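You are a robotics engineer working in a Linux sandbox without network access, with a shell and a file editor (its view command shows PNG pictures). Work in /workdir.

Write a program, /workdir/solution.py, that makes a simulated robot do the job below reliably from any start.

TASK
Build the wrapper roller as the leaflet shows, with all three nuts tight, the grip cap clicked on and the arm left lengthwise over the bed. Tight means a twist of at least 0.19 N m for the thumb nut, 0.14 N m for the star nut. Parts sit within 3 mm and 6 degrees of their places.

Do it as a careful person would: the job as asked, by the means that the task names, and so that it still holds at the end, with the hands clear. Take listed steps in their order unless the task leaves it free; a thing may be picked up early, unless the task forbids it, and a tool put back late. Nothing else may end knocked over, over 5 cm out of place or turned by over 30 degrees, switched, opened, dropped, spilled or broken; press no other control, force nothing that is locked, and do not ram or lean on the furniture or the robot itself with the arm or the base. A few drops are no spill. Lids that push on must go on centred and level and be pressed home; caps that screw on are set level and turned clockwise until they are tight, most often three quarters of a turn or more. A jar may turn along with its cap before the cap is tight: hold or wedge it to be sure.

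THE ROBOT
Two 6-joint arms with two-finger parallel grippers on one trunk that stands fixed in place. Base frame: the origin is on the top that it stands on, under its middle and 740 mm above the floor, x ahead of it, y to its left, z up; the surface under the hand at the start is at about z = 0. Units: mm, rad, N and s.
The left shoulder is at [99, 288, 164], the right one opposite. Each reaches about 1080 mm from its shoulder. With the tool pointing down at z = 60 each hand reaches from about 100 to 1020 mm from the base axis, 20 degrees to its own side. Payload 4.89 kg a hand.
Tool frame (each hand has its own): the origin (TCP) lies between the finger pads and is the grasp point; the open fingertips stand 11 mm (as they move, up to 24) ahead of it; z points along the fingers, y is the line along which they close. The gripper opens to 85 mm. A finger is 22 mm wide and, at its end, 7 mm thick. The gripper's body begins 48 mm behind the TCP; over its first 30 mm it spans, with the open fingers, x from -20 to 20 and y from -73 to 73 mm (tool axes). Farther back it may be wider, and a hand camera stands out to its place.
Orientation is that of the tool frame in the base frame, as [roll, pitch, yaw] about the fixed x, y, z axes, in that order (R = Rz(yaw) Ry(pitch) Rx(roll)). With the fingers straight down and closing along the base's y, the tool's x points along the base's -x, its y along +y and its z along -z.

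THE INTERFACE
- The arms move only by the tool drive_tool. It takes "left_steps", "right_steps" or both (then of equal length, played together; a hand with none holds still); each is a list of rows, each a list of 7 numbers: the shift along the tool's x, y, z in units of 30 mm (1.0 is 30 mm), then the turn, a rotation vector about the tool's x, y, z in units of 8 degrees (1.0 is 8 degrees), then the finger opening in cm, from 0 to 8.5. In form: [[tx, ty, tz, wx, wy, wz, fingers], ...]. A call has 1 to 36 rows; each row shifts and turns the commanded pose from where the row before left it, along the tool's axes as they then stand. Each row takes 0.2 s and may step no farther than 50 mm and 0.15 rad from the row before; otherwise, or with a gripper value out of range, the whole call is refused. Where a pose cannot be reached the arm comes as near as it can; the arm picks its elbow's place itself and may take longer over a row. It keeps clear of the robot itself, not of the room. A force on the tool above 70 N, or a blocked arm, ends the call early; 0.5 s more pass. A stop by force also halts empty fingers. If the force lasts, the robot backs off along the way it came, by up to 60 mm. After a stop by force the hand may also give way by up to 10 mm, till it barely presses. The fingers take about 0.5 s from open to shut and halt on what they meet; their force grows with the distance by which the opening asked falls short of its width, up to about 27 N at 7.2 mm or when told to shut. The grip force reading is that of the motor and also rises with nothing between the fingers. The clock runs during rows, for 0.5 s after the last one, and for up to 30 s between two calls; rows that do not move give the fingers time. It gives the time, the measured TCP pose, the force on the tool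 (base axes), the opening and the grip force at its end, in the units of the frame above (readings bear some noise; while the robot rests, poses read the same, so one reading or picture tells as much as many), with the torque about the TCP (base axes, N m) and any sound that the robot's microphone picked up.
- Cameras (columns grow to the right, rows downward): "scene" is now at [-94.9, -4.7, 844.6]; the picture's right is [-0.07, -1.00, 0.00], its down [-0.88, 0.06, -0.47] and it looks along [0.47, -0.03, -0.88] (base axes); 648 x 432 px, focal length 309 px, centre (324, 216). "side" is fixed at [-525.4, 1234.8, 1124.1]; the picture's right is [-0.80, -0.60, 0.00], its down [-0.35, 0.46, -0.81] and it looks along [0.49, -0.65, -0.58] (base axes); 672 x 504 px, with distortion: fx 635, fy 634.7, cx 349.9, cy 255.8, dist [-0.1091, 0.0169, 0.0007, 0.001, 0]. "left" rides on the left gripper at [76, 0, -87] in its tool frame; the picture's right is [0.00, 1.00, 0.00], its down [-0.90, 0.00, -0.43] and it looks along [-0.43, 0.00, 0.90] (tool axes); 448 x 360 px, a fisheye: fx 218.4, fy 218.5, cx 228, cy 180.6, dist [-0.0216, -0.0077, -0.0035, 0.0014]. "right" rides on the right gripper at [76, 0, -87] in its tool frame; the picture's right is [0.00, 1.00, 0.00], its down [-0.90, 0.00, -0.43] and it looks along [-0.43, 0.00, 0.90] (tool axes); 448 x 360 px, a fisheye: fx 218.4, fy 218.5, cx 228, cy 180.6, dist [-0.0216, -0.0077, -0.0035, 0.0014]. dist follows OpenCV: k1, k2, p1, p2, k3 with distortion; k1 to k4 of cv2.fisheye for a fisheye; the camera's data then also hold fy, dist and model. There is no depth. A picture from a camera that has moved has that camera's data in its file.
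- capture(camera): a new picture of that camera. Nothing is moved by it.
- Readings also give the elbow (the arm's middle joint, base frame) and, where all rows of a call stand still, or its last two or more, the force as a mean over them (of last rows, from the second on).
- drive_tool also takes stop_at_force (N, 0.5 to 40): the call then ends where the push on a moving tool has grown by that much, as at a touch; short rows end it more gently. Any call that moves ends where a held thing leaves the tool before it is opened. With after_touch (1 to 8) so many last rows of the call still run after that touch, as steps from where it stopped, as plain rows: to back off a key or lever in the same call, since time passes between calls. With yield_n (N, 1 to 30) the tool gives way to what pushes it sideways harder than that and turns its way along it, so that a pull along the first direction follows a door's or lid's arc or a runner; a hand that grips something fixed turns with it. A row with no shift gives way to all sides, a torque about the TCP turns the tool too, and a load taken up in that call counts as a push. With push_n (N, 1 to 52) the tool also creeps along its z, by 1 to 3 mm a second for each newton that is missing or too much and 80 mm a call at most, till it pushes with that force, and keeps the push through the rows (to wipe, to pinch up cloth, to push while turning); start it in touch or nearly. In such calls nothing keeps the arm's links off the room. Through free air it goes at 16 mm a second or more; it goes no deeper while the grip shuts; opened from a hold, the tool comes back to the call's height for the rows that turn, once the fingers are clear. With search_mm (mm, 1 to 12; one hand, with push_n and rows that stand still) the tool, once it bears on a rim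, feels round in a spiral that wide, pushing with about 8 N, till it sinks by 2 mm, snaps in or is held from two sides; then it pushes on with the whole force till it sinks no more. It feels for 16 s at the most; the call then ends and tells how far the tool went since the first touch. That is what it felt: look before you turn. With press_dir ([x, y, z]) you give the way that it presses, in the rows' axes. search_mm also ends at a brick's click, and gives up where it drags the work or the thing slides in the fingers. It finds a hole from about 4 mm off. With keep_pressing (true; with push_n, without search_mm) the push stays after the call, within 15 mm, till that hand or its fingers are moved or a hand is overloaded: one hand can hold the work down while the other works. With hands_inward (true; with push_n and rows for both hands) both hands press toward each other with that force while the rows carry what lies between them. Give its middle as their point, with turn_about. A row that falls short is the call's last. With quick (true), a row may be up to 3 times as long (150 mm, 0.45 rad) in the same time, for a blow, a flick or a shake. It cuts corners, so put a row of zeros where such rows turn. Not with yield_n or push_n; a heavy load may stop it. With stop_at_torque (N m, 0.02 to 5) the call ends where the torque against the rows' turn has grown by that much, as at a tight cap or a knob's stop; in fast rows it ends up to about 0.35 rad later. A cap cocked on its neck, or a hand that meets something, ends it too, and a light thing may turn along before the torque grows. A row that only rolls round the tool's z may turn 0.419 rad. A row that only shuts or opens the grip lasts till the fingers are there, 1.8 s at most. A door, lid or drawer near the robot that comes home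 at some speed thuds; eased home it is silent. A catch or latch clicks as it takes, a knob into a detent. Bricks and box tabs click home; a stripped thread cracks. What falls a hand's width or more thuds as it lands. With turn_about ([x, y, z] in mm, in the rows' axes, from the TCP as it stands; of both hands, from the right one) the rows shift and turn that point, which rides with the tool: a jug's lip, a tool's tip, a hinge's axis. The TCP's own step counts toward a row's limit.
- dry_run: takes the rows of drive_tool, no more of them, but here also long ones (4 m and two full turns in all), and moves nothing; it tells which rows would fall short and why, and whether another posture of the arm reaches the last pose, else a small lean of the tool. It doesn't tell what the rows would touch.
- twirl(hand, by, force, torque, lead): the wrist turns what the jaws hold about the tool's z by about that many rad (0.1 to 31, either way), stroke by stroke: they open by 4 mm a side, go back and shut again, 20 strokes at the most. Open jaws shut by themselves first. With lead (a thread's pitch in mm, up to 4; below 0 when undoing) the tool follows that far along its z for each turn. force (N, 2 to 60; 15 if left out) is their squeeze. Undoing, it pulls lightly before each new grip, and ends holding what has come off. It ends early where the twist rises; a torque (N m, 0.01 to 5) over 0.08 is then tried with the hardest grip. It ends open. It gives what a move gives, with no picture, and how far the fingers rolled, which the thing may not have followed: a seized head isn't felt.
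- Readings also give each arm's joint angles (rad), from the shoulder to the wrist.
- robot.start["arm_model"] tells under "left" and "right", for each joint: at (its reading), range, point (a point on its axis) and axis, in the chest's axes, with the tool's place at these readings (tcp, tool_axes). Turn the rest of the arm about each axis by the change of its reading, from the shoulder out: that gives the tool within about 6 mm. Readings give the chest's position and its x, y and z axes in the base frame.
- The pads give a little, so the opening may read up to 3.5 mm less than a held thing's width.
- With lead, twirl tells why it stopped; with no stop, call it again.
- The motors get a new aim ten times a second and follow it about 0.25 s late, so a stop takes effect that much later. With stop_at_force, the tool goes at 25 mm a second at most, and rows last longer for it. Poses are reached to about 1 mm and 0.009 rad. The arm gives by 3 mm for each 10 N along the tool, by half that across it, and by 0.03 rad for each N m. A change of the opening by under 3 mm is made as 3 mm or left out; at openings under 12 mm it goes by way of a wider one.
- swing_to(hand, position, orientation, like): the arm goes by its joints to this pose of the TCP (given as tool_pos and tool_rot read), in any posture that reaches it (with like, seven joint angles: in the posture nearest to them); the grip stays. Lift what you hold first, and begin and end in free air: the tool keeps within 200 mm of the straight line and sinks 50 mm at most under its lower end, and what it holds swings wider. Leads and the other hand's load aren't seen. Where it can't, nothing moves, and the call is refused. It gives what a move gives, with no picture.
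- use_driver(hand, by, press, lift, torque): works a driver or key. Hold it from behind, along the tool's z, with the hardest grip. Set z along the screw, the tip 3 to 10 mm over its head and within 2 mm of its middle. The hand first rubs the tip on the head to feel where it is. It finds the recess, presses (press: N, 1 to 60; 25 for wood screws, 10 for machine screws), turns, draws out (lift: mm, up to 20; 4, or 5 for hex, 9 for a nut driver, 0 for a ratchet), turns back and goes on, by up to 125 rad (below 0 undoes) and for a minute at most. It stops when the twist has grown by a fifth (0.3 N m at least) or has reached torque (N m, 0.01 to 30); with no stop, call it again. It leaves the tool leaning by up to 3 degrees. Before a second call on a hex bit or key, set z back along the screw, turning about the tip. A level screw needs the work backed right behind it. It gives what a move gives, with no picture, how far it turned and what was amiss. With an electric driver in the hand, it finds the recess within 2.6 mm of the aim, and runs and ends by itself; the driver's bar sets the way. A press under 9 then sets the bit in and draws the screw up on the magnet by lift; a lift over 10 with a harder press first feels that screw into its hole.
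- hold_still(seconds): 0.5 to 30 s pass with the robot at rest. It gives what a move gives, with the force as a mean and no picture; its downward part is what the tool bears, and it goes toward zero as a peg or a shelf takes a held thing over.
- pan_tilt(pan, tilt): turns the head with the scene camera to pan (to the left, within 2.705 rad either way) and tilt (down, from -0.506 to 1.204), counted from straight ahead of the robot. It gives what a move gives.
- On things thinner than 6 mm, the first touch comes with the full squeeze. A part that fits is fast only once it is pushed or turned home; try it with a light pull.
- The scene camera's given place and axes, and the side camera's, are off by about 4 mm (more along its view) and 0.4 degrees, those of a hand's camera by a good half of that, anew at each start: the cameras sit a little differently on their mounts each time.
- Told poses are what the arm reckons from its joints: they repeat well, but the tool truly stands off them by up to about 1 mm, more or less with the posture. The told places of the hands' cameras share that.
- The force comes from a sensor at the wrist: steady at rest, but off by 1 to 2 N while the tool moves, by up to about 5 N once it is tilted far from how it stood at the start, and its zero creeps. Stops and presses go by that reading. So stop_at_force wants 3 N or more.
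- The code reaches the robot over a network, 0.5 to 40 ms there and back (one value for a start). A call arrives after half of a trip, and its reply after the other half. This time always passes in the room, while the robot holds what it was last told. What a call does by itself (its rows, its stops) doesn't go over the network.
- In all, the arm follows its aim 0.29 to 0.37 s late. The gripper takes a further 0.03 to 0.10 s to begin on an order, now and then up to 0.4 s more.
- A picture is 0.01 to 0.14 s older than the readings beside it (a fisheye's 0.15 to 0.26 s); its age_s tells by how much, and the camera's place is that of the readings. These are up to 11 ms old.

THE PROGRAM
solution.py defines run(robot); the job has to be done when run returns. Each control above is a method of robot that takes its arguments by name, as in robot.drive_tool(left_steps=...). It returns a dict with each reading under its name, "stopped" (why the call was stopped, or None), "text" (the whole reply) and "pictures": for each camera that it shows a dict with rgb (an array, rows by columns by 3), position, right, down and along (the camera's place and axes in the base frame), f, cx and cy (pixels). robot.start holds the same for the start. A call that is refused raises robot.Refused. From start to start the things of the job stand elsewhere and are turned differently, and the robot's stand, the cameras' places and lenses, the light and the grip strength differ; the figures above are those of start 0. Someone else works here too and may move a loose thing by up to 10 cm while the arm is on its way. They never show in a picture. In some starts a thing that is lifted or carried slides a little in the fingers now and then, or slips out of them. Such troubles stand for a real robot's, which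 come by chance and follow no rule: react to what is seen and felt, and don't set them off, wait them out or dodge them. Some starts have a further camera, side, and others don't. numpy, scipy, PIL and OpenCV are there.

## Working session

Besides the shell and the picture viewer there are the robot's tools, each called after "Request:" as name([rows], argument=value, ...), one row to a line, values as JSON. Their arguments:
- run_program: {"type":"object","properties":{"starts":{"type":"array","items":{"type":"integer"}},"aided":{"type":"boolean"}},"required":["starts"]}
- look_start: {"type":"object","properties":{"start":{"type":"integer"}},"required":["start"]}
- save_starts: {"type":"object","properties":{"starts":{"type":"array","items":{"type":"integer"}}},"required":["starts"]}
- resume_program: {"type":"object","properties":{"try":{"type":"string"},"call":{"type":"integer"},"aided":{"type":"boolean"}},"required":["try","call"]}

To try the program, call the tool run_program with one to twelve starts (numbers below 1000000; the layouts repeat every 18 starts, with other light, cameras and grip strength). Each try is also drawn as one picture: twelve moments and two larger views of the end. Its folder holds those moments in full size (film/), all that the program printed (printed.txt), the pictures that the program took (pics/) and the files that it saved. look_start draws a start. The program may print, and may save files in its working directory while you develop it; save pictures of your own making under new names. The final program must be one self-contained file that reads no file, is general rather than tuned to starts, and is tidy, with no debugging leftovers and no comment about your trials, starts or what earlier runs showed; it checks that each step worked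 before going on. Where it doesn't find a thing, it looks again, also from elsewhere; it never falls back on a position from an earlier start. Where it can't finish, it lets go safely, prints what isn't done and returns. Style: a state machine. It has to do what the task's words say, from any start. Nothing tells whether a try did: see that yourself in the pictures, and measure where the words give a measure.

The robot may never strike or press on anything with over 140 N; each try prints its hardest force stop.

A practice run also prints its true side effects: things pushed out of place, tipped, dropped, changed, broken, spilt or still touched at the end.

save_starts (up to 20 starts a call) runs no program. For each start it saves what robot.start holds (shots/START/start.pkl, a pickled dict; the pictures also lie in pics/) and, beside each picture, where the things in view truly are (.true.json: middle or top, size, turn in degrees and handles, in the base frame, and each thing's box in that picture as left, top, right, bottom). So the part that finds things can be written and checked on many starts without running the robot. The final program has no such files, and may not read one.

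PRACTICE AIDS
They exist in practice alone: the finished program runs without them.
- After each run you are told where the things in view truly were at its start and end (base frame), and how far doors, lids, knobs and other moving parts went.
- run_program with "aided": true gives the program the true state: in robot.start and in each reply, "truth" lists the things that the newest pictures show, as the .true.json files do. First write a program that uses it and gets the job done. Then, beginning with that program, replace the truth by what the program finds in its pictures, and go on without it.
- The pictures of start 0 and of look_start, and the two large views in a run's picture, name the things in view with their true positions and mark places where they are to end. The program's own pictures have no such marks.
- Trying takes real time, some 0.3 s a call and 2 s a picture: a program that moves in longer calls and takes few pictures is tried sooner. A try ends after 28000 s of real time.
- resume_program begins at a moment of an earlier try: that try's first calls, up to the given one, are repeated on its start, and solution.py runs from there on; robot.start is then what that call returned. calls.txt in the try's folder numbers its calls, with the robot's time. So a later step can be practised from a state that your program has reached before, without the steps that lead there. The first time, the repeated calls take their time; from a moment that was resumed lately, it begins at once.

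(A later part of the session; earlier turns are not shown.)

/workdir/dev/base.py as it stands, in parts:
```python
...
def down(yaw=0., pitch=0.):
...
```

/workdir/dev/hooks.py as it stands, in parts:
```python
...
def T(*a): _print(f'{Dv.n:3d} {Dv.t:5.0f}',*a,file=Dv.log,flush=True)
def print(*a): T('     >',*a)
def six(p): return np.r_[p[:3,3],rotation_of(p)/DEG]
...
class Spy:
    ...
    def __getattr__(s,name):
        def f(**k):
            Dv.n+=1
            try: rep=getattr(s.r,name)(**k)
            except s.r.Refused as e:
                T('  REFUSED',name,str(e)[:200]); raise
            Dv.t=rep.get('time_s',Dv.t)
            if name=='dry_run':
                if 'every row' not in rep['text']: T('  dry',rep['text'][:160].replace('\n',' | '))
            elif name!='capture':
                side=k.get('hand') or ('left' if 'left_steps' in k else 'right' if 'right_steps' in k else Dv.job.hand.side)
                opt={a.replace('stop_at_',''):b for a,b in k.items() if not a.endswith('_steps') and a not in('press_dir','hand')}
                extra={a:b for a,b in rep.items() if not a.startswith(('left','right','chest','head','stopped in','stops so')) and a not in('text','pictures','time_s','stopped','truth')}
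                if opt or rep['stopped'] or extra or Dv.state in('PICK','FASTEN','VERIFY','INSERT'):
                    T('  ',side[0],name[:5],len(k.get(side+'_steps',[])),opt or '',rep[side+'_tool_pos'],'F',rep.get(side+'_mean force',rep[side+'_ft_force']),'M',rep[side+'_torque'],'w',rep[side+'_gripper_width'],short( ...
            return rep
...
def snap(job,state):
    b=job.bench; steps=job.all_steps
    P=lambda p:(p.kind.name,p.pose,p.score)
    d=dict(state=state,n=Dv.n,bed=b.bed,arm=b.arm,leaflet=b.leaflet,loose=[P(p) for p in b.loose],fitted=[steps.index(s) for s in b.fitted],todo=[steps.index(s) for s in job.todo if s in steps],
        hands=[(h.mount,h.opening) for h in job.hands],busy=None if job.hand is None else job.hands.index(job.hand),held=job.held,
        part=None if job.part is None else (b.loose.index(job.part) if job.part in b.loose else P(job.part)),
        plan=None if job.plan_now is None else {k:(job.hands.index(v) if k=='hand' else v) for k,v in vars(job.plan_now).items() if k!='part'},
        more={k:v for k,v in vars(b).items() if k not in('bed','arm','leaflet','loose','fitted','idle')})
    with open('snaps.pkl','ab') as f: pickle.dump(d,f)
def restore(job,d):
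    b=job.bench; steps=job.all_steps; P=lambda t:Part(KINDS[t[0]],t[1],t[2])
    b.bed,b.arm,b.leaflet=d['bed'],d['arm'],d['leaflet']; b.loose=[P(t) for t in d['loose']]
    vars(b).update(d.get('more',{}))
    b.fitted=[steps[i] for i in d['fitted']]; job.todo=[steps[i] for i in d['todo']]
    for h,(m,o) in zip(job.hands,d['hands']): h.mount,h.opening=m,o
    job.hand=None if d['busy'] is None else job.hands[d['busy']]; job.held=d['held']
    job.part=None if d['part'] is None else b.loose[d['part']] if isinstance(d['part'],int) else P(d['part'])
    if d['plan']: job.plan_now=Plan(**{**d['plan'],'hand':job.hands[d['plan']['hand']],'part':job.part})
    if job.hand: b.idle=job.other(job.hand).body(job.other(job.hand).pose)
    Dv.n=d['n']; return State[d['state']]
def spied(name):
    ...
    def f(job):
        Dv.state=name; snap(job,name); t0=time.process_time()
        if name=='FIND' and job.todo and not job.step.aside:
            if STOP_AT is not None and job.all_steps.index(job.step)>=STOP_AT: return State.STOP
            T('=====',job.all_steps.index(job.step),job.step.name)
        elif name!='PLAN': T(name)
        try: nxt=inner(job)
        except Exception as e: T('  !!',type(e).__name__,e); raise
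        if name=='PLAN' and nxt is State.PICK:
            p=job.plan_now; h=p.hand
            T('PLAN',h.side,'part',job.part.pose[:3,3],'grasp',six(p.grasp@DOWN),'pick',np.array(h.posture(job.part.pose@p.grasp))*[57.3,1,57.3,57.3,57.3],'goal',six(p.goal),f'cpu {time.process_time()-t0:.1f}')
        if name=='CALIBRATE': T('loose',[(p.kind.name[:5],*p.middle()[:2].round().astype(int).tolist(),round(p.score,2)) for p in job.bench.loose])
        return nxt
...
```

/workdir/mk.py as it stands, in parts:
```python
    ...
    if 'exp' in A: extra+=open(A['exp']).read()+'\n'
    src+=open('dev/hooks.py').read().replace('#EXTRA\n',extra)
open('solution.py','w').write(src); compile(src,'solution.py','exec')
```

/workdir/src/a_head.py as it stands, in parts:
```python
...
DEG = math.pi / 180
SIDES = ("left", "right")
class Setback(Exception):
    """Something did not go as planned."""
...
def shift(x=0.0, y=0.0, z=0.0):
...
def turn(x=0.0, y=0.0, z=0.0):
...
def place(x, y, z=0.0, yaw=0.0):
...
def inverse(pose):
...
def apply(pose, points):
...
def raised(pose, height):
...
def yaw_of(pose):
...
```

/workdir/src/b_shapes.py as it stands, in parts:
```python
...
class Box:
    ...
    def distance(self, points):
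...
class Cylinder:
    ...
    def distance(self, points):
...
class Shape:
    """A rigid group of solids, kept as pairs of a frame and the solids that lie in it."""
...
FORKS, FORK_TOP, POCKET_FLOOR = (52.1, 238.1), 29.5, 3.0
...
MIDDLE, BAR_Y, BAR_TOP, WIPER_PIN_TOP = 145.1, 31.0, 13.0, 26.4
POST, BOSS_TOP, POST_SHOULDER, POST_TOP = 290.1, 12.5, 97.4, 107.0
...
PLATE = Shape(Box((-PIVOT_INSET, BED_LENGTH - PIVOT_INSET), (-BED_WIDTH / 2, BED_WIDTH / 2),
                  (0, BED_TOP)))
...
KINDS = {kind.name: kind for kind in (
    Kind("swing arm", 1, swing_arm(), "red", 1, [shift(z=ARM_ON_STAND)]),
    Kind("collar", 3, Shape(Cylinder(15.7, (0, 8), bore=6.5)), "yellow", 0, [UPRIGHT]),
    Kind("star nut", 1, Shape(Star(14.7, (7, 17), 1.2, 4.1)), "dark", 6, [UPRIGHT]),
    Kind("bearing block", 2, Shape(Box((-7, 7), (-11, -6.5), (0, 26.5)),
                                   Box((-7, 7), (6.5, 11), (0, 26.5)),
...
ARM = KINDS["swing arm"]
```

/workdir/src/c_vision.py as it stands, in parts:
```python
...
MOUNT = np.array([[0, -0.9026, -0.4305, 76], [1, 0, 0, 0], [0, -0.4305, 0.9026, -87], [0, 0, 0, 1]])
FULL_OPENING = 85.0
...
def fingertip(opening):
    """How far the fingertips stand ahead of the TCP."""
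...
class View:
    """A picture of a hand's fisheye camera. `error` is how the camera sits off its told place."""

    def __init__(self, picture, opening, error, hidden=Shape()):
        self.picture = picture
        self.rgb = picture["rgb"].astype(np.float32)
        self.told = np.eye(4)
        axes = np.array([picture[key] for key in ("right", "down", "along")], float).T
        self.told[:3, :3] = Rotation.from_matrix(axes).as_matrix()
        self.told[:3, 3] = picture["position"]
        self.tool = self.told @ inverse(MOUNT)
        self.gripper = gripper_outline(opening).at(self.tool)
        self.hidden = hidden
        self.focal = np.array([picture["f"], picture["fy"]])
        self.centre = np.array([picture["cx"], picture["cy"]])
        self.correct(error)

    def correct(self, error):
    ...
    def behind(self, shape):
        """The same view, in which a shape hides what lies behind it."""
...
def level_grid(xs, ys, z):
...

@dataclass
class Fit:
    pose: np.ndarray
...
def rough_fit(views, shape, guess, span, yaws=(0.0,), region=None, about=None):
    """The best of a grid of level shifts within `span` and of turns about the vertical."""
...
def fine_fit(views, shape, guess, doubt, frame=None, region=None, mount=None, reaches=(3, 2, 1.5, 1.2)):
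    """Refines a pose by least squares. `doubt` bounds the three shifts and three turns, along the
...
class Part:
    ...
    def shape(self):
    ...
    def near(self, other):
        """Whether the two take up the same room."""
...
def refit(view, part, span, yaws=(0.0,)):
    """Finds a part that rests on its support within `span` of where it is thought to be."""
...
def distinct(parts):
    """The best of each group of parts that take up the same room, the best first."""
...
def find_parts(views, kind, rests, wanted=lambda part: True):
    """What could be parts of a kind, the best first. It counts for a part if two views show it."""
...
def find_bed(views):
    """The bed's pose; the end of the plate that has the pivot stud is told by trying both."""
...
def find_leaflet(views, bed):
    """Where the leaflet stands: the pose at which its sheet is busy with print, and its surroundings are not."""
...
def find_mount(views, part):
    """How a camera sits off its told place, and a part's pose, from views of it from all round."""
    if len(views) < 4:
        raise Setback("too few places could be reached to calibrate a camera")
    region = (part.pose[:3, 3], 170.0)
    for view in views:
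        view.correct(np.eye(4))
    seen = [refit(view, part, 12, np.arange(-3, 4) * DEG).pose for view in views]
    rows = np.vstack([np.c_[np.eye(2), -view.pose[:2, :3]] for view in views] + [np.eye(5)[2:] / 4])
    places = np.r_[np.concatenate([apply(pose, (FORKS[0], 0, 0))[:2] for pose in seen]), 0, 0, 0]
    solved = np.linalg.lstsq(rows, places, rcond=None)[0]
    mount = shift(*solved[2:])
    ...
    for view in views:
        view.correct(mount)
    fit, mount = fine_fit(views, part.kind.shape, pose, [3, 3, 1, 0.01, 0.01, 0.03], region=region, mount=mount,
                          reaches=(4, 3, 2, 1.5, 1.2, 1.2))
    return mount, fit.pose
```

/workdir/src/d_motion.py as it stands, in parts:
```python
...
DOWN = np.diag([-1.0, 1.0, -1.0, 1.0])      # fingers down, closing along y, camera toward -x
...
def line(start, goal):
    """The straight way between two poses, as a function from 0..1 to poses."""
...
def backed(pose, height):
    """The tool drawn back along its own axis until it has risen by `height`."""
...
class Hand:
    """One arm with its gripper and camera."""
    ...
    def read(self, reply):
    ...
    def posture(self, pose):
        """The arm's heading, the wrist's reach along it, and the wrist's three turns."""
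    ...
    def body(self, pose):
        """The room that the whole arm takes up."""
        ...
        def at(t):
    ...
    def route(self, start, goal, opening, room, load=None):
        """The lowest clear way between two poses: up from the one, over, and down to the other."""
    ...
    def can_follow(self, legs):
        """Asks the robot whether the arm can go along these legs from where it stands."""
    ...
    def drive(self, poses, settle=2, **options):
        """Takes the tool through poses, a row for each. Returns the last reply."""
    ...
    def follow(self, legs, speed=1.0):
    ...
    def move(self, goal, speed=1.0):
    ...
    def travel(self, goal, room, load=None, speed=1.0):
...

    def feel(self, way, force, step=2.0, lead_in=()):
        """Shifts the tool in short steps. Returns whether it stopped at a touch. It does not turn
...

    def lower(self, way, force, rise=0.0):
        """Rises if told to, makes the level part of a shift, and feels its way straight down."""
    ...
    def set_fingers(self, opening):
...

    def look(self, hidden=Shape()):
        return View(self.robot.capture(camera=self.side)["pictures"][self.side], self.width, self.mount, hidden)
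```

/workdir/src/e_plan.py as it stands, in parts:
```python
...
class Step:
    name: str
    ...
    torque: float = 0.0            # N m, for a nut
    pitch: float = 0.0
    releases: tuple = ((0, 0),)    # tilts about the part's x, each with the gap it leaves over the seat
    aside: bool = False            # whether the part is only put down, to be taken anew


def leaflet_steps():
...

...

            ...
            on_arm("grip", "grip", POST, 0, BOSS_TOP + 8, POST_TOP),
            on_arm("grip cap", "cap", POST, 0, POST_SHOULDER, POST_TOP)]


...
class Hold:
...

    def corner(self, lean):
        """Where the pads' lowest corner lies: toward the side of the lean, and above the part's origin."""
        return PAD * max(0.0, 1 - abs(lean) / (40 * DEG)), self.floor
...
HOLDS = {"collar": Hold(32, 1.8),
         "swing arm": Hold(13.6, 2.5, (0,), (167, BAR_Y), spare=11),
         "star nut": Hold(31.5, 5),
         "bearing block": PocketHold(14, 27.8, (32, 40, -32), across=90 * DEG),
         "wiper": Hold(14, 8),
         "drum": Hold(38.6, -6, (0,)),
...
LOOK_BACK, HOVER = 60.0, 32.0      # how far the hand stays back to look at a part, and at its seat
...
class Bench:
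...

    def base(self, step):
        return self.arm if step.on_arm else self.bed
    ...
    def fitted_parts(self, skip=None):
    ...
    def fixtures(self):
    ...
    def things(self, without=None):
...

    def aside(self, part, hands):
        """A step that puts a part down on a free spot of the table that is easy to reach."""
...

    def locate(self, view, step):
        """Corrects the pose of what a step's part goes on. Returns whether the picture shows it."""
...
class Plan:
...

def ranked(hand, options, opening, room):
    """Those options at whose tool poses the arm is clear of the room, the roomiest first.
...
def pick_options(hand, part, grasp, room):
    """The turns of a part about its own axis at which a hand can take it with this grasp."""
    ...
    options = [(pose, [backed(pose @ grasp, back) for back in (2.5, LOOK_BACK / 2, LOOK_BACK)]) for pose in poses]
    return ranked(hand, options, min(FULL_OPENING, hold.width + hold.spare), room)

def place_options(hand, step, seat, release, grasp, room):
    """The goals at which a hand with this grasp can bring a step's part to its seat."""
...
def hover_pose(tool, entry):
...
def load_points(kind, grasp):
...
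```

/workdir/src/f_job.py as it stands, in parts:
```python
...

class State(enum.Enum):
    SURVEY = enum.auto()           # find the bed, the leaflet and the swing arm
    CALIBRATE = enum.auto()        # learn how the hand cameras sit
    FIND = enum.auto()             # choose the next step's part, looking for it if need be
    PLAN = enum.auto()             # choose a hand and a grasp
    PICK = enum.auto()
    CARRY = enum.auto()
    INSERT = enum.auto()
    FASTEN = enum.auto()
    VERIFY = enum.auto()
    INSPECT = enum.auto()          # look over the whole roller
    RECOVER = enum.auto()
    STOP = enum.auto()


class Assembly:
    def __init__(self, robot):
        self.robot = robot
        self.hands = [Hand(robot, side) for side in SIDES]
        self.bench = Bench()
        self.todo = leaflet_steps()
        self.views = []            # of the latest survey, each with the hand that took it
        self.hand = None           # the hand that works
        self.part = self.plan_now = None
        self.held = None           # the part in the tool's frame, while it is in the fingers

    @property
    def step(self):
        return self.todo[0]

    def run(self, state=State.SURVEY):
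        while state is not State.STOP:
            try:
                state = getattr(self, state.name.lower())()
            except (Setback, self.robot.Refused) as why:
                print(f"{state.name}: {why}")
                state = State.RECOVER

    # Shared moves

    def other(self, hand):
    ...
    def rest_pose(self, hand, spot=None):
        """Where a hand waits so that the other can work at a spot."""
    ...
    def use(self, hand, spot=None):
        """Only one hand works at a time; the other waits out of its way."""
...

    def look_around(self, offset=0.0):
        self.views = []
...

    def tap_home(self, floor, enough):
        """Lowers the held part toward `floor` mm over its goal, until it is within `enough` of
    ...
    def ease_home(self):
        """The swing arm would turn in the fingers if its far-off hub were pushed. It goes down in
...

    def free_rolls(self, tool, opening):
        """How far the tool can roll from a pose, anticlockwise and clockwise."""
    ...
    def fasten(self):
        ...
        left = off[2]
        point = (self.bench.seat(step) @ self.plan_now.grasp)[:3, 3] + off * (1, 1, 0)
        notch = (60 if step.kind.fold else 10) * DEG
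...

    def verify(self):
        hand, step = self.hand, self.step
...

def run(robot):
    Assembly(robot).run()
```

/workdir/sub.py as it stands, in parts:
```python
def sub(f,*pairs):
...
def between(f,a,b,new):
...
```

View /workdir/v/a.png

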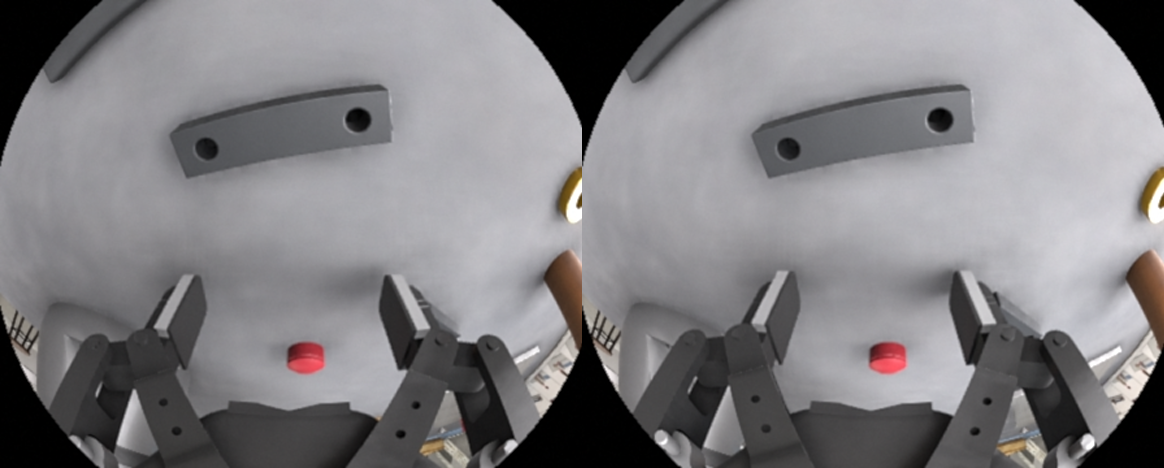

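```bash
cd /workdir && cp -r src src_bak_025 && python3 - <<'E'
exec(open('sub.py').read())
F='src/f_job.py'
between(F,"class State(enum.Enum):","    # Shared moves",'''class State(enum.Enum):
    SURVEY = enum.auto()           # find the bed, the leaflet and the swing arm
    CALIBRATE = enum.auto()        # learn how the hand cameras sit, and find the other parts
    FIND = enum.auto()             # choose the next step's part
    SEARCH = enum.auto()           # look for a part that is missing
    PLAN = enum.auto()             # choose a hand and a grasp
    PICK = enum.auto()
    CARRY = enum.auto()
    SET_DOWN = enum.auto()         # leave a part on the table, to take it anew
    INSERT = enum.auto()
    FASTEN = enum.auto()           # screw a nut down and tight
    PRESS = enum.auto()            # click the cap on
    VERIFY = enum.auto()
    INSPECT = enum.auto()          # see whether the swing arm lies along the bed
    STRAIGHTEN = enum.auto()
    RECOVER = enum.auto()
    FINISH = enum.auto()           # let go, stand clear and report
    STOP = enum.auto()


MOST_SETBACKS = 8                  # for one step


class Assembly:
    def __init__(self, robot):
        self.robot = robot
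        self.hands = [Hand(robot, side) for side in SIDES]
        self.hand = self.hands[0]  # the one that works
        self.bench = Bench()
        self.todo = leaflet_steps()
        self.views = []            # of the latest survey, each with the hand that took it
        self.part = None           # the part in work, at the pose at which it last lay
        self.grasp = None          # the tool in that part's frame, as planned
        self.goal = None           # where the part is to be let go, relative to its seat
        self.held = None           # the part in the tool's frame, while it is in the fingers
        self.lost_at = None        # the point near which a missing part should be
        self.calibrated = self.lengthwise = False
        self.setbacks = 0
        self.dice = np.random.default_rng(0)

    @property
    def step(self):
        return self.todo[0]

    def run(self, state=State.SURVEY):
        while state is not State.STOP:
            try:
                state = getattr(self, state.name.lower())()
            except (Setback, self.robot.Refused) as why:
                print(f"{state.name}: {why}")
                state = State.STOP if state is State.FINISH else State.RECOVER

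''')
between(F,"    def look_around(self","    def free_rolls",'''    def nearest_hand(self, point):
        return self.use(min(self.hands, key=lambda hand: np.linalg.norm(hand.shoulder - point)), point)

    def look_around(self):
        """Pictures of the whole table. After a setback they are taken from other places."""
        self.views = []
        offset = self.dice.uniform((0, -50), (70, 50)) * bool(self.setbacks)
        for hand in self.hands:
            self.use(hand).opening = FULL_OPENING
            ys = (540, 310, 80) if hand.side == "left" else (-580, -350, -120)
            for spot in [(450, y) for y in ys] + [(220, y) for y in ys[:0:-1]] + [(260, ys[0])]:
                tool = turn(y=15 * DEG) @ DOWN
                pose = shift(*spot + offset, 400) @ shift(*-apply(tool, MOUNT[:3, 3])) @ tool
                if hand.try_travel(pose, self.bench.room()):
                    self.views.append((hand, hand.look()))
        return [view for _, view in self.views]

    def look_at(self, point, stances):
        """Pictures of a point from those stances that the hand can take: a roll, a lean, a distance."""
        hand = self.hand
        hand.opening = FULL_OPENING
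        heading = hand.posture(shift(*point) @ DOWN)[0]
        for roll, lean, back in stances:
            toward = place(*point, heading + roll * DEG) @ turn(y=lean * DEG) @ DOWN
            if any(hand.try_travel(toward @ shift(z=-back - more), self.bench.room()) for more in (0, 50, 100)):
                yield hand.look()

    def look_down(self, point, back, count):
        return list(itertools.islice(self.look_at(point, [(roll, 0, back) for roll in (0, 90, -90, 150)]), count))

    def sort_out(self, views, kinds):
        """Notes the loose parts of these kinds that the views show, as many as are missing."""
        loose, taken = self.bench.loose, self.bench.fixtures()

        def new(part):
            return taken.distance(part.middle()[None])[0] > 12 and not any(part.near(other) for other in loose)

        found = distinct([part for kind in kinds for part in find_parts(views, kind, kind.rests, new)])
        for kind in kinds:
            missing = sum(step.kind is kind and not step.aside for step in self.todo) - len(self.bench.all_loose(kind))
            loose += [part for part in found if part.kind is kind and part.score > 0.45 and new(part)][:missing]

    def holding(self):
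        return self.held is not None and abs(self.hand.width - HOLDS[self.part.kind.name].width) < 6

    def let_go(self, wider):
        """Opens the fingers a little and draws the hand back."""
        self.hand.set_fingers(self.hand.width + wider)
        self.held = None
        self.hand.move(backed(self.hand.pose, LOOK_BACK), 0.5)

    # States

    def survey(self):
        for hand in self.hands:
            hand.move(raised(hand.pose, max(0.0, 330 - hand.pose[2, 3])))
        views = self.look_around()
        bed = find_bed(views)
        leaflet = None if bed is None else find_leaflet(views, bed)
        if leaflet is None:
            raise Setback("the bed and the leaflet were not found")
        self.bench.bed, self.bench.leaflet, self.bench.loose = bed, leaflet, []
        if self.bench.arm is not None:
            self.bench.find_swing(views)
        self.sort_out(views, list(KINDS.values()) if self.calibrated else [ARM])
        if not self.calibrated and not self.bench.loose:
            raise Setback("the swing arm was not found")
        return State.FIND if self.calibrated else State.CALIBRATE

    def calibrate(self):
        arm, = self.bench.all_loose(ARM)
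        stances = (-135, 0, 80), (-90, 20, 170), (-45, 0, 80), (45, 0, 80), (90, -15, 150), (135, 0, 80)
        for hand in self.hands[::-1]:
            self.use(hand)
            views = list(self.look_at(apply(arm.pose, (FORKS[0], 0, FORK_TOP)), stances))
            hand.mount, arm.pose = find_mount(views, arm)
        self.calibrated, self.setbacks = True, 0
        for hand, view in self.views:
            view.correct(hand.mount)
        self.sort_out([view for _, view in self.views], [kind for kind in KINDS.values() if kind is not ARM])
        return State.FIND

    def find(self):
        if not self.todo:
            return State.INSPECT
        parts = self.bench.all_loose(self.step.kind)
        if self.lost_at is not None or not parts:
            return State.SEARCH
        self.part = max(parts, key=lambda part: part.score)
        return State.PLAN

    def search(self):
        """Looks near where a part was lost; failing that, and with no other such part, everywhere."""
        kind, point, self.lost_at = self.step.kind, self.lost_at, None
        if point is not None:
            self.nearest_hand(point)
            self.sort_out(self.look_down(point * (1, 1, 0), 190, 2), [kind])
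        if not self.bench.all_loose(kind):
            self.sort_out(self.look_around(), [kind])
        if not self.bench.all_loose(kind):
            raise Setback(f"no {kind.name} is in sight")
        return State.FIND

    def plan(self):
        part, step, hold = self.part, self.step, HOLDS[self.part.kind.name]
        seat = self.bench.seat(step)

        def cost(choice):
            hand, lean, release = choice
            far = max(np.hypot(*(point - hand.shoulder)[:2]) for point in (part.middle(), seat[:3, 3]))
            return far / 20 + abs(lean - 2) + 3 * release[1] + 12 * max(0, self.setbacks - 1) * self.dice.random()

        leans = (0,) if step.torque else hold.leans
        for hand, lean, release in sorted(itertools.product(self.hands, leans, step.releases), key=cost):
            other, grasp = self.other(hand), hold.tool(lean * DEG)
            room = self.bench.room(part, other.body(self.rest_pose(other, part.middle())))
            picks = pick_options(hand, part, grasp, room)
            goals = picks and place_options(hand, step, seat, release, grasp, room)
            for pose, goal in list(zip(picks, goals))[:1] + list(zip(picks[-1:], goals[-1:])):
                self.use(hand, part.middle())
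                take, leave = pose @ grasp, seat @ goal @ grasp
                look, hover = backed(take, LOOK_BACK), hover_pose(leave, step.entry - release[1])
                there = hand.route(hand.pose, look, hold.wide, room)
                back = hand.route(look, hover, hold.width, room, load_points(part.kind, grasp))
                if there and back and hand.can_follow(
                        there + [line(look, take), line(take, look)] + back + [line(hover, leave)]):
                    part.pose, self.grasp, self.goal = pose, grasp, goal
                    return State.PICK
        if step.aside:
            raise Setback(f"no hand can take the {step.name}")
        self.todo.insert(0, self.bench.aside(part, self.bench.free_spot(part, self.hands)))
        return State.PLAN

    def pick(self):
        hand, part, hold = self.hand, self.part, HOLDS[self.part.kind.name]
        if part.kind is ARM and not self.step.aside:           # once held, it hides the pivot stud
            for view in self.look_down(self.bench.seat(self.step)[:3, 3], 100, 1):
                self.bench.locate(view, self.step)
        hand.opening = hold.wide
        hand.travel(backed(part.pose @ self.grasp, LOOK_BACK), self.bench.room())
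        self.bench.loose.remove(part)
        self.lost_at = part.middle()
        seen = refit(hand.look(), part, 14, np.arange(-3, 4) * 3 * DEG if part.kind.fold else (0.0,))
        if seen.score < 0.45:
            raise Setback(f"the {part.kind.name} is no longer where it was")
        take = seen.pose @ self.grasp
        hand.move(backed(take, 32))
        if hand.feel((take - hand.pose)[:3, 3], 8, 5):
            raise Setback(f"the fingers met something on the way to the {part.kind.name}")
        hand.set_fingers(hold.shut)
        if not -4.5 < hand.width - hold.width < 3:
            raise Setback(f"the fingers closed to {hand.width:.0f} mm on the {part.kind.name}")
        part.pose = fine_fit([hand.look()], part.kind.shape, seen.pose, [2, 2, 0.002, 0, 0, 0.05],
                             shift(*seen.middle())).pose
        self.held, self.lost_at = inverse(hand.pose) @ part.pose, None
        lifted = raised(hand.pose, 14)
        hand.follow([line(hand.pose, lifted), line(lifted, backed(lifted, LOOK_BACK - 14))], 0.4)
        return State.CARRY

    def tool_goal(self):
        return self.bench.seat(self.step) @ self.goal @ inverse(self.held)

    def off_goal(self):
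        """Where the held part is, from where it is to be let go."""
        return (self.hand.pose @ self.held - self.bench.seat(self.step) @ self.goal)[:3, 3]

    def carry(self):
        load = load_points(self.part.kind, inverse(self.held))
        self.hand.travel(hover_pose(self.tool_goal(), self.step.entry - self.goal[2, 3]), self.bench.room(), load, 0.6)
        return State.SET_DOWN if self.step.aside else State.INSERT

    def approach(self, height):
        """Brings the held part over its goal, and then straight down to a height over it."""
        above = raised(self.tool_goal(), height)
        over = raised(above, max(0.0, self.hand.pose[2, 3] - above[2, 3]))
        self.hand.follow([line(self.hand.pose, over), line(over, above)], 0.5)

    def set_down(self):
        self.approach(22)
        self.hand.lower((0, 0, -2) - self.off_goal(), 4)
        self.lost_at = apply(self.hand.pose @ self.held, self.part.kind.middle())
        self.todo.pop(0)
        self.let_go(12)
        return State.FIND

    def check_hold(self, view):
        hand, kind = self.hand, self.part.kind
        frame = hand.pose @ shift(z=fingertip(hand.width) - 6)
        doubt = [2, 2, 2, 0.03, 0.05, 0.03] if kind is ARM else [2, 2, 0.002, 0, 0, 0.03]
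        fit = fine_fit([view], kind.shape, hand.pose @ self.held, doubt, frame)
        if fit.quality < 0.35:
            raise Setback(f"the {kind.name} has shifted in the fingers")
        self.held = inverse(hand.pose) @ fit.pose

    def insert(self):
        step, gap, view = self.step, self.goal[2, 3], self.hand.look()
        self.check_hold(view)
        view = view.behind(step.kind.shape.at(self.hand.pose @ self.held))
        if step.kind is not ARM and not self.bench.locate(view, step):
            raise Setback(f"the seat of the {step.name} is not where it was")
        self.approach(max(step.entry - gap, 0) + 5)
        if step.kind is ARM:
            self.ease_home()
        elif step.torque or step.push:
            self.tap_home(step.entry - 6, step.entry - 2)
        else:
            self.tap_home(0.0 if gap else -2.5, 1.8)
        return State.FASTEN if step.torque else State.PRESS if step.push else State.VERIFY

'''+open(F).read()[open(F).read().index("    def tap_home"):open(F).read().index("    def free_rolls")])
sub(F,"self.plan_now.grasp)[:3, 3] + off","self.grasp)[:3, 3] + off")
between(F,"    def verify(self):","def run(robot)",'''    def press(self):
        """Pushes the cap down while it is held."""
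        for force in (10, 10, 10, 10):
            reply = self.hand.drive([raised(self.hand.pose, -0.7 * k) for k in range(1, 12)], 3, stop_at_force=force)
            print(self.off_goal(), reply["text"][-300:] if "sound" in reply["text"] or "click" in reply["text"] else "")
        return State.VERIFY

    def shows_seated(self, view, spin):
        """Whether a view shows the step's part, turned by `spin`, at its seat."""
        step, kind = self.step, self.step.kind
        self.bench.locate(view.behind(kind.shape.at(self.bench.seat(step))), step)
        seat, view = self.bench.seat(step), view.behind(self.bench.fixtures())
        pose, _ = rough_fit([view], kind.shape, seat @ spin, 2, np.arange(0, 60, 5) * DEG if kind.fold == 6 else (0,))
        fit = fine_fit([view], kind.shape, pose, [1, 1, 1, 0.01, 0.01, 0.05])
        print('off seat',six(inverse(seat)@fit.pose))
        if kind is ARM:
            self.bench.arm = place(*fit.pose[:2, 3], seat[2, 3], yaw_of(fit.pose))
        return fit.quality > 0.33 and np.linalg.norm((fit.pose - seat)[:3, 3]) < 4

    def verify(self):
        step, seat = self.step, self.bench.seat(self.step)
        spin = turn(z=yaw_of(inverse(seat) @ self.hand.pose @ self.held))
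        self.let_go(4 if self.goal[2, 3] else 8)
        middle = apply(seat, step.kind.middle())
        views = itertools.chain([self.hand.look()], self.look_at(middle, [(90, 0, 110), (-90, 0, 110), (0, 0, 110)]))
        if not any(self.shows_seated(view, spin) for view in views):
            self.lost_at = middle
            raise Setback(f"the {step.name} is not at its seat")
        self.bench.fitted.append(self.todo.pop(0))
        self.setbacks = 0
        return State.FIND

    def inspect(self):
        middle = apply(self.bench.arm, (MIDDLE, 0, 0))
        self.nearest_hand(middle)
        self.lengthwise = abs(self.bench.find_swing(self.look_down(middle, 200, 2))) < 0.5 * DEG
        return State.FINISH if self.lengthwise else State.STRAIGHTEN

    def straighten(self):
        """Takes the roller by its wooden grip and swings it back along the bed."""
        bench, hold, handle = self.bench, HOLDS["grip"], self.bench.fitted[-2]
        grip = Part(handle.kind, bench.seat(handle))
        way = apply(bench.bed, (POST, 0, 0)) - apply(bench.arm, (POST, 0, 0))
        self.setbacks += 1
        hand = self.nearest_hand(grip.middle())
        for lean in hold.leans:
            grasp = hold.tool(lean * DEG)
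            for pose in pick_options(hand, grip, grasp, bench.room())[:2]:
                hand.opening = hold.wide
                if hand.try_travel(backed(pose @ grasp, LOOK_BACK), bench.room()):
                    hand.feel((pose @ grasp - hand.pose)[:3, 3], 8, 5)
                    hand.set_fingers(hold.shut)
                    hand.feel(way * (1, 1, 0), 15)
                    self.let_go(10)
                    return State.INSPECT if self.setbacks < MOST_SETBACKS else State.FINISH
        raise Setback("no hand can take the roller by its grip")

    def recover(self):
        """A part that is still held goes back to where it lay; any other is looked for."""
        self.setbacks += 1
        if self.setbacks > MOST_SETBACKS:
            return State.FINISH
        hand = self.hand
        if self.holding():
            below = self.step.entry - self.goal[2, 3] + 10 - self.off_goal()[2]
            if below > 0 and np.hypot(*self.off_goal()[:2]) < 15 and hand.feel(np.array([0, 0, below]), 15):
                return State.FASTEN if self.step.torque else State.VERIFY
            if self.step.aside:
                self.todo.pop(0)
            self.todo.insert(0, self.bench.aside(self.part, self.part.pose))
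            self.goal = np.eye(4)
            return State.CARRY
        if self.held is not None:
            self.lost_at = hand.pose[:3, 3]
        if self.todo and self.step.aside:
            self.todo.pop(0)
        if hand.pose[2, 3] < 150:
            self.let_go(6)
        self.held = None
        return State.FIND if self.calibrated and self.setbacks % 4 else State.SURVEY

    def finish(self):
        left = [step.name for step in self.todo if not step.aside] + ["swing arm along the bed"] * (not self.lengthwise)
        print("Not done: " + ", ".join(left) if left else "The wrapper roller is built.")
        if self.holding():
            self.hand.feel(np.array([0, 0, -self.hand.pose[2, 3]]), 4, 5)
            self.let_go(10)
        self.use(self.other(self.hand))
        return State.STOP


''')
P='src/e_plan.py'
sub(P,"    pitch: float = 0.0\n","    pitch: float = 0.0\n    push: float = 0.0              # N at the most, for a push fit\n",
 'POST_SHOULDER, POST_TOP)]','POST_SHOULDER, POST_TOP, push=50)]',
 """    def corner(self, lean):
        \"\"\"Where""","""    @property
    def wide(self):
        return min(FULL_OPENING, self.width + self.spare)

    @property
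    def shut(self):
        \"\"\"Fingers that shut from far apart on nothing would reach down to the table.\"\"\"
        return self.width - 12 if self.width > 40 else 0.0

    def corner(self, lean):
        \"\"\"Where""",
 "min(FULL_OPENING, hold.width + hold.spare), room)","hold.wide, room)",
 """    def base(self, step):""","""    def all_loose(self, kind):
        return [part for part in self.loose if part.kind is kind]

    def base(self, step):""")
between(P,"    def aside(self","    def locate(self",'''    def free_spot(self, part, hands):
        """A pose for a part on a free spot of the table that is easy to reach."""
        spots = level_grid(np.arange(230, 480, 15), np.arange(-480, 481, 15), 15).reshape(-1, 3)
        free = np.minimum(self.things(part).distance(spots) - np.ptp(part.kind.hull, axis=0)[:2].max() / 2, 75)
        reach = np.minimum(cdist(spots[:, :2], [hand.shoulder[:2] for hand in hands]).min(1), 330)
        spot = spots[(free + 0.5 * reach - 0.05 * np.linalg.norm(spots - part.middle(), axis=1)).argmax()]
        return shift(*spot[:2]) @ part.kind.rests[0]

    def aside(self, part, pose):
        """A step that only puts a part down."""
        return Step(part.kind.name, part.kind, False, inverse(self.bed) @ pose, 0.0, aside=True)

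    def find_swing(self, views):
        """Finds the bed and the swing arm on it anew. Returns the angle between them."""
        views = [view.behind(self.fitted_parts(skip=ARM)) for view in views]
        plate = fine_fit([view.behind(ARM.shape.at(self.arm)) for view in views], PLATE, self.bed, [3, 3, 0.1, 0, 0, 0.02])
        pose, _ = rough_fit(views, ARM.shape, raised(plate.pose, self.arm[2, 3]), 3, np.arange(-30, 31) * 0.6 * DEG)
        arm = fine_fit(views, ARM.shape, pose, [2, 2, 0.002, 0, 0, 0.02])
        if min(plate.quality, arm.quality) < 0.3:
            raise Setback("the swing arm was not seen on the bed")
        self.bed, self.arm = plate.pose, arm.pose
        return yaw_of(inverse(self.bed) @ self.arm)

''')
between(P,"@dataclass\nclass Plan:","def ranked","")
sub('src/d_motion.py',"""    def feel(self, way""",'''    def try_travel(self, goal, room):
        """Goes to a pose if the arm can get there. Returns whether it did."""
        legs = self.route(self.pose, goal, self.opening, room)
        if not (legs and self.can_follow(legs)):
            return False
        self.follow(legs)
        return True

    def feel(self, way''',"""    def look(self, hidden=Shape()):
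        return View(self.robot.capture(camera=self.side)["pictures"][self.side], self.width, self.mount, hidden)""","""    def look(self):
        return View(self.robot.capture(camera=self.side)["pictures"][self.side], self.width, self.mount)""")
sub('src/c_vision.py',"opening, error, hidden=Shape()):","opening, error):","        self.hidden = hidden\n","        self.hidden = Shape()\n")
sub('src/c_vision.py',"""                          reaches=(4, 3, 2, 1.5, 1.2, 1.2))
""","""                          reaches=(4, 3, 2, 1.5, 1.2, 1.2))
    if fit.quality < 0.45:
        raise Setback("the swing arm did not show well enough to calibrate a camera")
""")
H='dev/hooks.py'
sub(H,"""        plan=None if job.plan_now is None else {k:(job.hands.index(v) if k=='hand' else v) for k,v in vars(job.plan_now).items() if k!='part'},
""","""        plan=dict(grasp=job.grasp,goal=job.goal),job={k:getattr(job,k) for k in('lost_at','calibrated','setbacks')},aside=[(s.kind.name,s.seat) for s in job.todo if s.aside],
""","""    if d['plan']: job.plan_now=Plan(**{**d['plan'],'hand':job.hands[d['plan']['hand']],'part':job.part})
""","""    if d['plan']: job.grasp,job.goal=d['plan']['grasp'],d['plan']['goal']
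    vars(job).update(d.get('job',dict(calibrated=True)))
    job.todo=[Step(k,KINDS[k],False,s,0.0,aside=True) for k,s in d.get('aside',[])]+job.todo
""","p=job.plan_now; h=p.hand","p=job; h=p.hand","job.hand=None if d['busy'] is None else job.hands[d['busy']]","job.hand=job.hands[d['busy'] or 0]",
"('PICK','FASTEN','VERIFY','INSERT')","('PICK','FASTEN','VERIFY','INSERT','PRESS','STRAIGHTEN','SET_DOWN','RECOVER')",
"if name=='CALIBRATE': T(","if name in('CALIBRATE','SEARCH'): T(")
E
grep -n plan_now src/* dev/hooks.py dryplan.py; grep -h "find_mount" runs/*/trace.txt | cut -c1-60 | awk '{print $6}' | sort | uniq -c; python3 mk.py snap=024:256:PICK
```

```text
dryplan.py:21:            p=job.plan_now; tool=b.seat(job.step)@p.goal@p.grasp; p.hand.pose=backed(tool,60)
      1 q=0.66
      1 q=0.67
      1 q=0.71
      1 q=0.72
      1 q=0.73
      1 q=0.74
      1 q=0.75
      2 q=0.76
      2 q=0.77
      1 q=0.78
      1 q=0.79
      1 q=0.81
runs/024_start0 PICK 256 step [8]
```

Request:
resume_program(try="024_start0", call=256)

```text
start 0: the program ran to its end; ended at 1359 s after 317 calls; force stops 0; side effects: none; picture: runs/026_start0/film.png
truly, at the start (base frame, mm): roller bed middle [408.0, 29.0, 30.0], turned -86.0 degrees; swing arm middle [216.0, 24.0, 61.0], turned -92.0 degrees; brass collar middle [325.0, 274.0, 4.0], turned -171.0 degrees; brass collar middle [490.0, 347.0, 4.0], turned -50.0 degrees; brass collar middle [417.0, 461.0, 4.0], turned 170.0 degrees; bearing block middle [261.0, 300.0, 13.0], turned -173.0 degrees; bearing cover middle [317.0, 399.0, 5.0], turned 28.0 degrees; bearing block middle [549.0, 383.0, 13.0], turned -52.0 degrees; bearing cover middle [256.0, 466.0, 5.0], turned -112.0 degrees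; dough wiper middle [289.0, -455.0, 13.0], turned -11.0 degrees; steel drum middle [471.0, -303.0, 27.0], turned 15.0 degrees; wooden grip middle [426.0, 394.0, 38.0], turned 149.0 degrees; thumb nut middle [251.0, -265.0, 8.0], turned 74.0 degrees; thumb nut middle [378.0, -307.0, 8.0], turned 61.0 degrees; star nut middle [183.0, -291.0, 9.0], turned -158.0 degrees; grip cap middle [235.0, 394.0, 8.0], turned 74.0 degrees
truly, at the end (base frame, mm): roller bed middle [408.0, 29.0, 30.0], turned -86.0 degrees; swing arm middle [411.0, 37.0, 68.0], turned -86.0 degrees; brass collar middle [397.0, 183.0, 44.0], turned 177.0 degrees; brass collar middle [397.0, 183.0, 14.0], turned -46.0 degrees; brass collar middle [420.0, -106.0, 36.0], turned 57.0 degrees; bearing block middle [416.0, -54.0, 34.0], turned -86.0 degrees; bearing cover middle [402.0, 130.0, 53.0], turned -85.0 degrees; bearing block middle [401.0, 131.0, 34.0], turned -86.0 degrees; bearing cover middle [415.0, -55.0, 53.0], turned 94.0 degrees; dough wiper middle [438.0, 40.0, 45.0], turned 95.0 degrees; steel drum middle [409.0, 40.0, 30.0], turned 4.0 degrees; wooden grip middle [419.0, -107.0, 78.0], turned 88.0 degrees; thumb nut middle [423.0, 133.0, 65.0], turned 162.0 degrees; thumb nut middle [437.0, -53.0, 66.0], turned 139.0 degrees; star nut middle [397.0, 183.0, 57.0], turned -49.0 degrees; grip cap middle [420.0, -107.0, 125.0], turned 18.0 degrees
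calls 573 time 1359.0 todo 0
```

```bash
cd /workdir && grep -n "=====\|!!\|^[0-9 ]*[A-Z_]*$" runs/026_start0/trace.txt | awk '{$1="";print}' | tr '\n' ';' | cut -c1-2500; echo; sed -n '1,75p' runs/026_start0/trace.txt | cut -c1-190
```

```text
 0 PICK; 586 !! Setback the fingers closed to 52 mm on the cover; 586 RECOVER; 589 ===== 8 inner cover; 589 SEARCH; 599 ===== 8 inner cover; 599 PICK; 613 CARRY; 620 INSERT; 626 VERIFY; 629 ===== 9 outer cover; 629 PICK; 644 CARRY; 658 INSERT; 664 VERIFY; 667 ===== 10 inner thumb nut; 678 PICK; 696 CARRY; 702 INSERT; 708 FASTEN; 818 VERIFY; 822 ===== 11 outer thumb nut; 826 PICK; 838 CARRY; 845 INSERT; 849 FASTEN; 1000 VERIFY; 1003 ===== 12 handle collar; 1011 PICK; 1022 CARRY; 1033 INSERT; 1094 !! Setback the handle collar stuck 2 mm above its seat; 1094 RECOVER; 1106 CARRY; 1117 SET_DOWN; 1126 ===== 12 handle collar; 1126 SEARCH; 1133 ===== 12 handle collar; 1133 PICK; 1146 CARRY; 1157 INSERT; 1208 VERIFY; 1211 ===== 13 grip; 1211 PICK; 1227 CARRY; 1235 INSERT; 1250 VERIFY; 1253 ===== 14 grip cap; 1259 PICK; 1278 CARRY; 1287 INSERT; 1292 PRESS; 1301 VERIFY; 1304 FIND; 1304 INSPECT; 1317 STRAIGHTEN; 1339 INSPECT; 1353 FINISH;

256     0 PICK
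257   580    l drive 29  [263.7, 482.1, 82.0] F [-0.38, 0.14, -0.14] M [-0.02, -0.07, 0.02] w 80.4  
258   580    fit 1 pick q=0.84 seen=1.00 d= [-0.36 -0.04 -0.   -0.    0.   -0.12] at [256.44 467.48  -0.  ] -111.6
259   582    l drive 5  [260.0, 476.6, 53.6] F [-0.57, -0.06, -0.42] M [-0.02, -0.06, 0.02] w 80.4  
260   584    l drive 10 {'force': 8} [256.3, 468.4, 21.8] F [-0.42, 0.08, 0.04] M [0.01, -0.07, 0.02] w 80.4  
261   586    l drive 3  [256.6, 468.8, 22.6] F [-0.83, 1.02, 2.06] M [-0.05, -0.06, 0.04] w 52.4  
261   586   !! Setback the fingers closed to 52 mm on the cover
261   586      > PICK: the fingers closed to 52 mm on the cover
261   586 RECOVER
262   587    l drive 3  [256.7, 467.5, 21.6] F [-0.29, 0.18, -0.25] M [0.02, -0.01, 0.0] w 58.4  
263   589    l drive 7  [262.6, 482.6, 82.2] F [-0.26, -0.3, -0.51] M [-0.01, 0.0, -0.02] w 58.4  
263   589 ===== 8 inner cover
263   589 SEARCH
269   599 loose [('colla', 418, 463, 0.78), ('cover', 317, 398, 0.83), ('thumb', 252, -265, 0.83), ('thumb', 379, -308, 0.83), ('grip', 427, 394, 0.79), ('cap', 237, 396, 0.86), ('cover', 27
269   599 ===== 8 inner cover
270   599 PLAN left part [317.37 398.45  -0.  ] grasp [ 0.    0.   19.46  0.    0.    0.  ] pick [ 26.47 220.79   0.    -0.     0.98] goal [0. 0. 0. 0. 0. 0.] cpu 0.1
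270   599 PICK
271   605    l drive 24  [317.8, 398.7, 79.5] F [0.06, 0.6, 0.32] M [-0.03, 0.01, 0.01] w 80.4  
272   605    fit 2 pick q=0.81 seen=1.00 d= [ 0.37 -0.34 -0.    0.   -0.    0.  ] at [316.87 398.98  -0.  ] 27.4
273   607    l drive 5  [316.7, 399.3, 51.6] F [-0.22, 0.55, 0.19] M [-0.13, -0.05, 0.01] w 80.4  
274   609    l drive 9 {'force': 8} [317.3, 398.7, 19.1] F [-1.01, 0.58, 0.56] M [-0.07, -0.13, 0.01] w 80.4  
275   611    l drive 3  [317.3, 398.7, 19.3] F [-1.16, 0.55, 1.04] M [-0.12, -0.14, 0.01] w 64.0  
276   611    fit 3 pick q=0.78 seen=0.80 d= [-0.35 -0.11 -0.   -0.    0.   -0.32] at [316.52 398.87  -0.  ] 27.1
277   613    l drive 8  [317.2, 398.7, 79.1] F [-0.4, 0.15, -0.02] M [-0.02, -0.04, 0.0] w 64.0  
277   613 CARRY
278   620 INSERT
279   620    fit 4 check_hold q=0.74 seen=0.80 d= [ 0.78  0.2   0.   -0.    0.    0.03] at [403.56 133.24 100.09] -83.1
279   620    fit 5 locate q=0.64 seen=0.58 d= [ 0.58 -0.2  -0.   -0.   -0.    0.06] at [396.95 184.13  18.  ] -82.4
280   622    l drive 6  [403.0, 131.1, 90.7] F [0.09, -0.14, 0.01] M [0.01, -0.02, 0.01] w 64.0  
281   626    l drive 18 {'force': 5} [404.3, 131.0, 67.2] F [-0.1, 0.3, 1.5] M [-0.06, -0.03, 0.0] w 64.0 row 16: TOUCH 
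281   626 VERIFY
282   627    l drive 3  [404.3, 131.0, 67.2] F [-0.07, 0.17, 0.78] M [-0.04, -0.02, 0.0] w 72.4  
283   629    l drive 7  [403.3, 131.0, 126.7] F [-0.55, 0.34, -0.81] M [-0.03, -0.12, -0.01] w 72.4  
284   629    fit 6 locate q=0.57 seen=0.39 d= [ 0.57 -0.59 -0.   -0.    0.   -0.8 ] at [397.97 183.58  18.  ] -83.2
284   629    fit 7 shows_seated q=0.78 seen=0.96 d= [ 0.55 -0.25 -0.41  0.02 -0.16  1.11] at [404.62 131.94  47.09] -82.3
284   629      > off seat [-0.04  0.49 -0.41  0.01 -0.16  0.88]
284   629 ===== 9 outer cover
285   629   dry left hand would fall short: row 14 (row 14: the arm would meet the robot's body; short by 11.0 mm and 0.0 rad; another posture of the arm reaches the last pose)
286   629   dry left hand would fall short: row 11 (row 11: the arm would meet the robot's body; short by 11.0 mm and 0.0 rad; another posture of the arm reaches the last pose)
287   629 PLAN left part [279.29 532.87  -0.  ] grasp [ 0.82  0.   21.71  0.   15.    0.  ] pick [ 64.55 257.7   14.57  -3.62  13.67] goal [0. 0. 0. 0. 0. 0.] cpu 0.5
287   629 PICK
288   637    l drive 30  [283.5, 548.9, 82.5] F [0.34, -0.03, 0.08] M [0.03, 0.04, -0.02] w 80.4  
289   637    fit 8 pick q=0.84 seen=1.00 d= [-0.16 -0.03  0.   -0.    0.    0.33] at [279.13 532.84  -0.  ] 79.0
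290   638    l drive 5  [281.0, 542.3, 52.9] F [0.02, -0.17, -0.09] M [0.06, -0.01, -0.02] w 80.4  
291   641    l drive 9 {'force': 8} [278.6, 533.4, 22.1] F [-0.07, -0.09, 0.07] M [0.03, -0.06, 0.02] w 80.4  
292   642    l drive 3  [278.6, 533.4, 22.1] F [-0.21, -0.13, 0.2] M [0.03, 0.0, 0.0] w 64.0  
293   642    fit 9 pick q=0.84 seen=0.81 d= [-0.41 -0.31  0.    0.   -0.   -0.11] at [278.72 532.53  -0.  ] 78.9
294   644    l drive 8  [280.8, 545.5, 82.0] F [-0.03, -0.29, -0.9] M [-0.03, 0.0, -0.01] w 64.0  
294   644 CARRY
296   658 INSERT
297   658    fit 10 check_hold q=0.78 seen=0.82 d= [1.09 0.61 0.   0.   0.   0.02] at [427.86 -60.25 100.48] -83.4
297   658    fit 11 locate q=0.73 seen=0.58 d= [-0.13 -0.33 -0.   -0.   -0.    0.63] at [399.03 184.19  18.  ] -83.4
298   660    l drive 7  [426.4, -53.8, 93.5] F [-0.5, 0.31, 0.3] M [-0.05, -0.07, -0.02] w 64.0  
299   664    l drive 18 {'force': 5} [426.7, -54.4, 70.3] F [0.1, 0.4, 1.2] M [-0.11, -0.01, -0.01] w 64.0 row 16: TOUCH 
299   664 VERIFY
300   665    l drive 3  [426.7, -54.4, 70.3] F [0.08, 0.35, 0.88] M [-0.09, 0.04, 0.0] w 72.4  
301   667    l drive 7  [428.5, -69.9, 130.3] F [-0.67, 0.66, 0.12] M [-0.02, -0.1, -0.03] w 72.4  
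302   667    fit 12 locate q=0.63 seen=0.61 d= [ 0.67 -0.78 -0.   -0.   -0.    1.43] at [396.44 183.57  18.  ] -82.7
302   667    fit 13 shows_seated q=0.69 seen=0.98 d= [ 0.38 -0.27  0.05  0.01  0.13 -0.39] at [426.94 -53.04  47.55] -83.2
302   667      > off seat [ 0.46  0.39  0.05  0.01  0.13 -0.44]
302   667 ===== 10 inner thumb nut
304   674   dry right hand would fall short: row 10 (row 10: the arm would meet the robot's body; short by 4.0 mm and 0.0 rad; another posture of the arm reaches the last pose)
305   674   dry right hand would fall short: row 11 (row 11: the arm would meet the robot's body; short by 4.0 mm and 0.0 rad; another posture of the arm reaches the last pose)
307   678 PLAN left part [ 251.74 -265.02   -0.  ] grasp [ 0.    0.   28.74  0.    0.    0.  ] pick [-63.51 698.62  -0.     0.     3.5 ] goal [  0.   0.   0.   0.   0. 120.] cpu 1.2
307   678 PICK
308   686    l drive 36  [278.2, -207.1, 108.5] F [-0.5, 0.3, 0.0] M [-0.04, -0.06, 0.0] w 42.4  
309   688    l drive 7  [251.2, -264.4, 86.4] F [-0.24, 0.1, 0.53] M [-0.04, 0.0, 0.0] w 42.4  
310   688    fit 14 pick q=0.69 seen=1.00 d= [ 0.13  0.08  0.   -0.   -0.    0.  ] at [ 251.   -263.19    0.  ] -60.0
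311   690    l drive 5  [251.2, -263.1, 60.3] F [-0.01, 0.02, -0.14] M [-0.05, 0.01, 0.0] w 42.4  
312   692    l drive 9 {'force': 8} [250.9, -263.3, 29.0] F [0.02, 0.79, -0.05] M [-0.14, 0.02, 0.0] w 42.4  
313   694    l drive 3  [250.9, -263.3, 29.1] F [-0.19, 0.92, 0.29] M [-0.17, -0.02, 0.0] w 26.4  
314   694    fit 15 pick q=0.45 seen=0.76 d= [-0.05  0.7   0.   -0.   -0.   -0.  ] at [ 250.95 -262.49    0.  ] -60.0
315   696    l drive 8  [251.3, -262.9, 88.7] F [-0.01, 0.04, -1.13] M [0.03, 0.0, -0.01] w 26.4  
315   696 CARRY
316   702 INSERT
```

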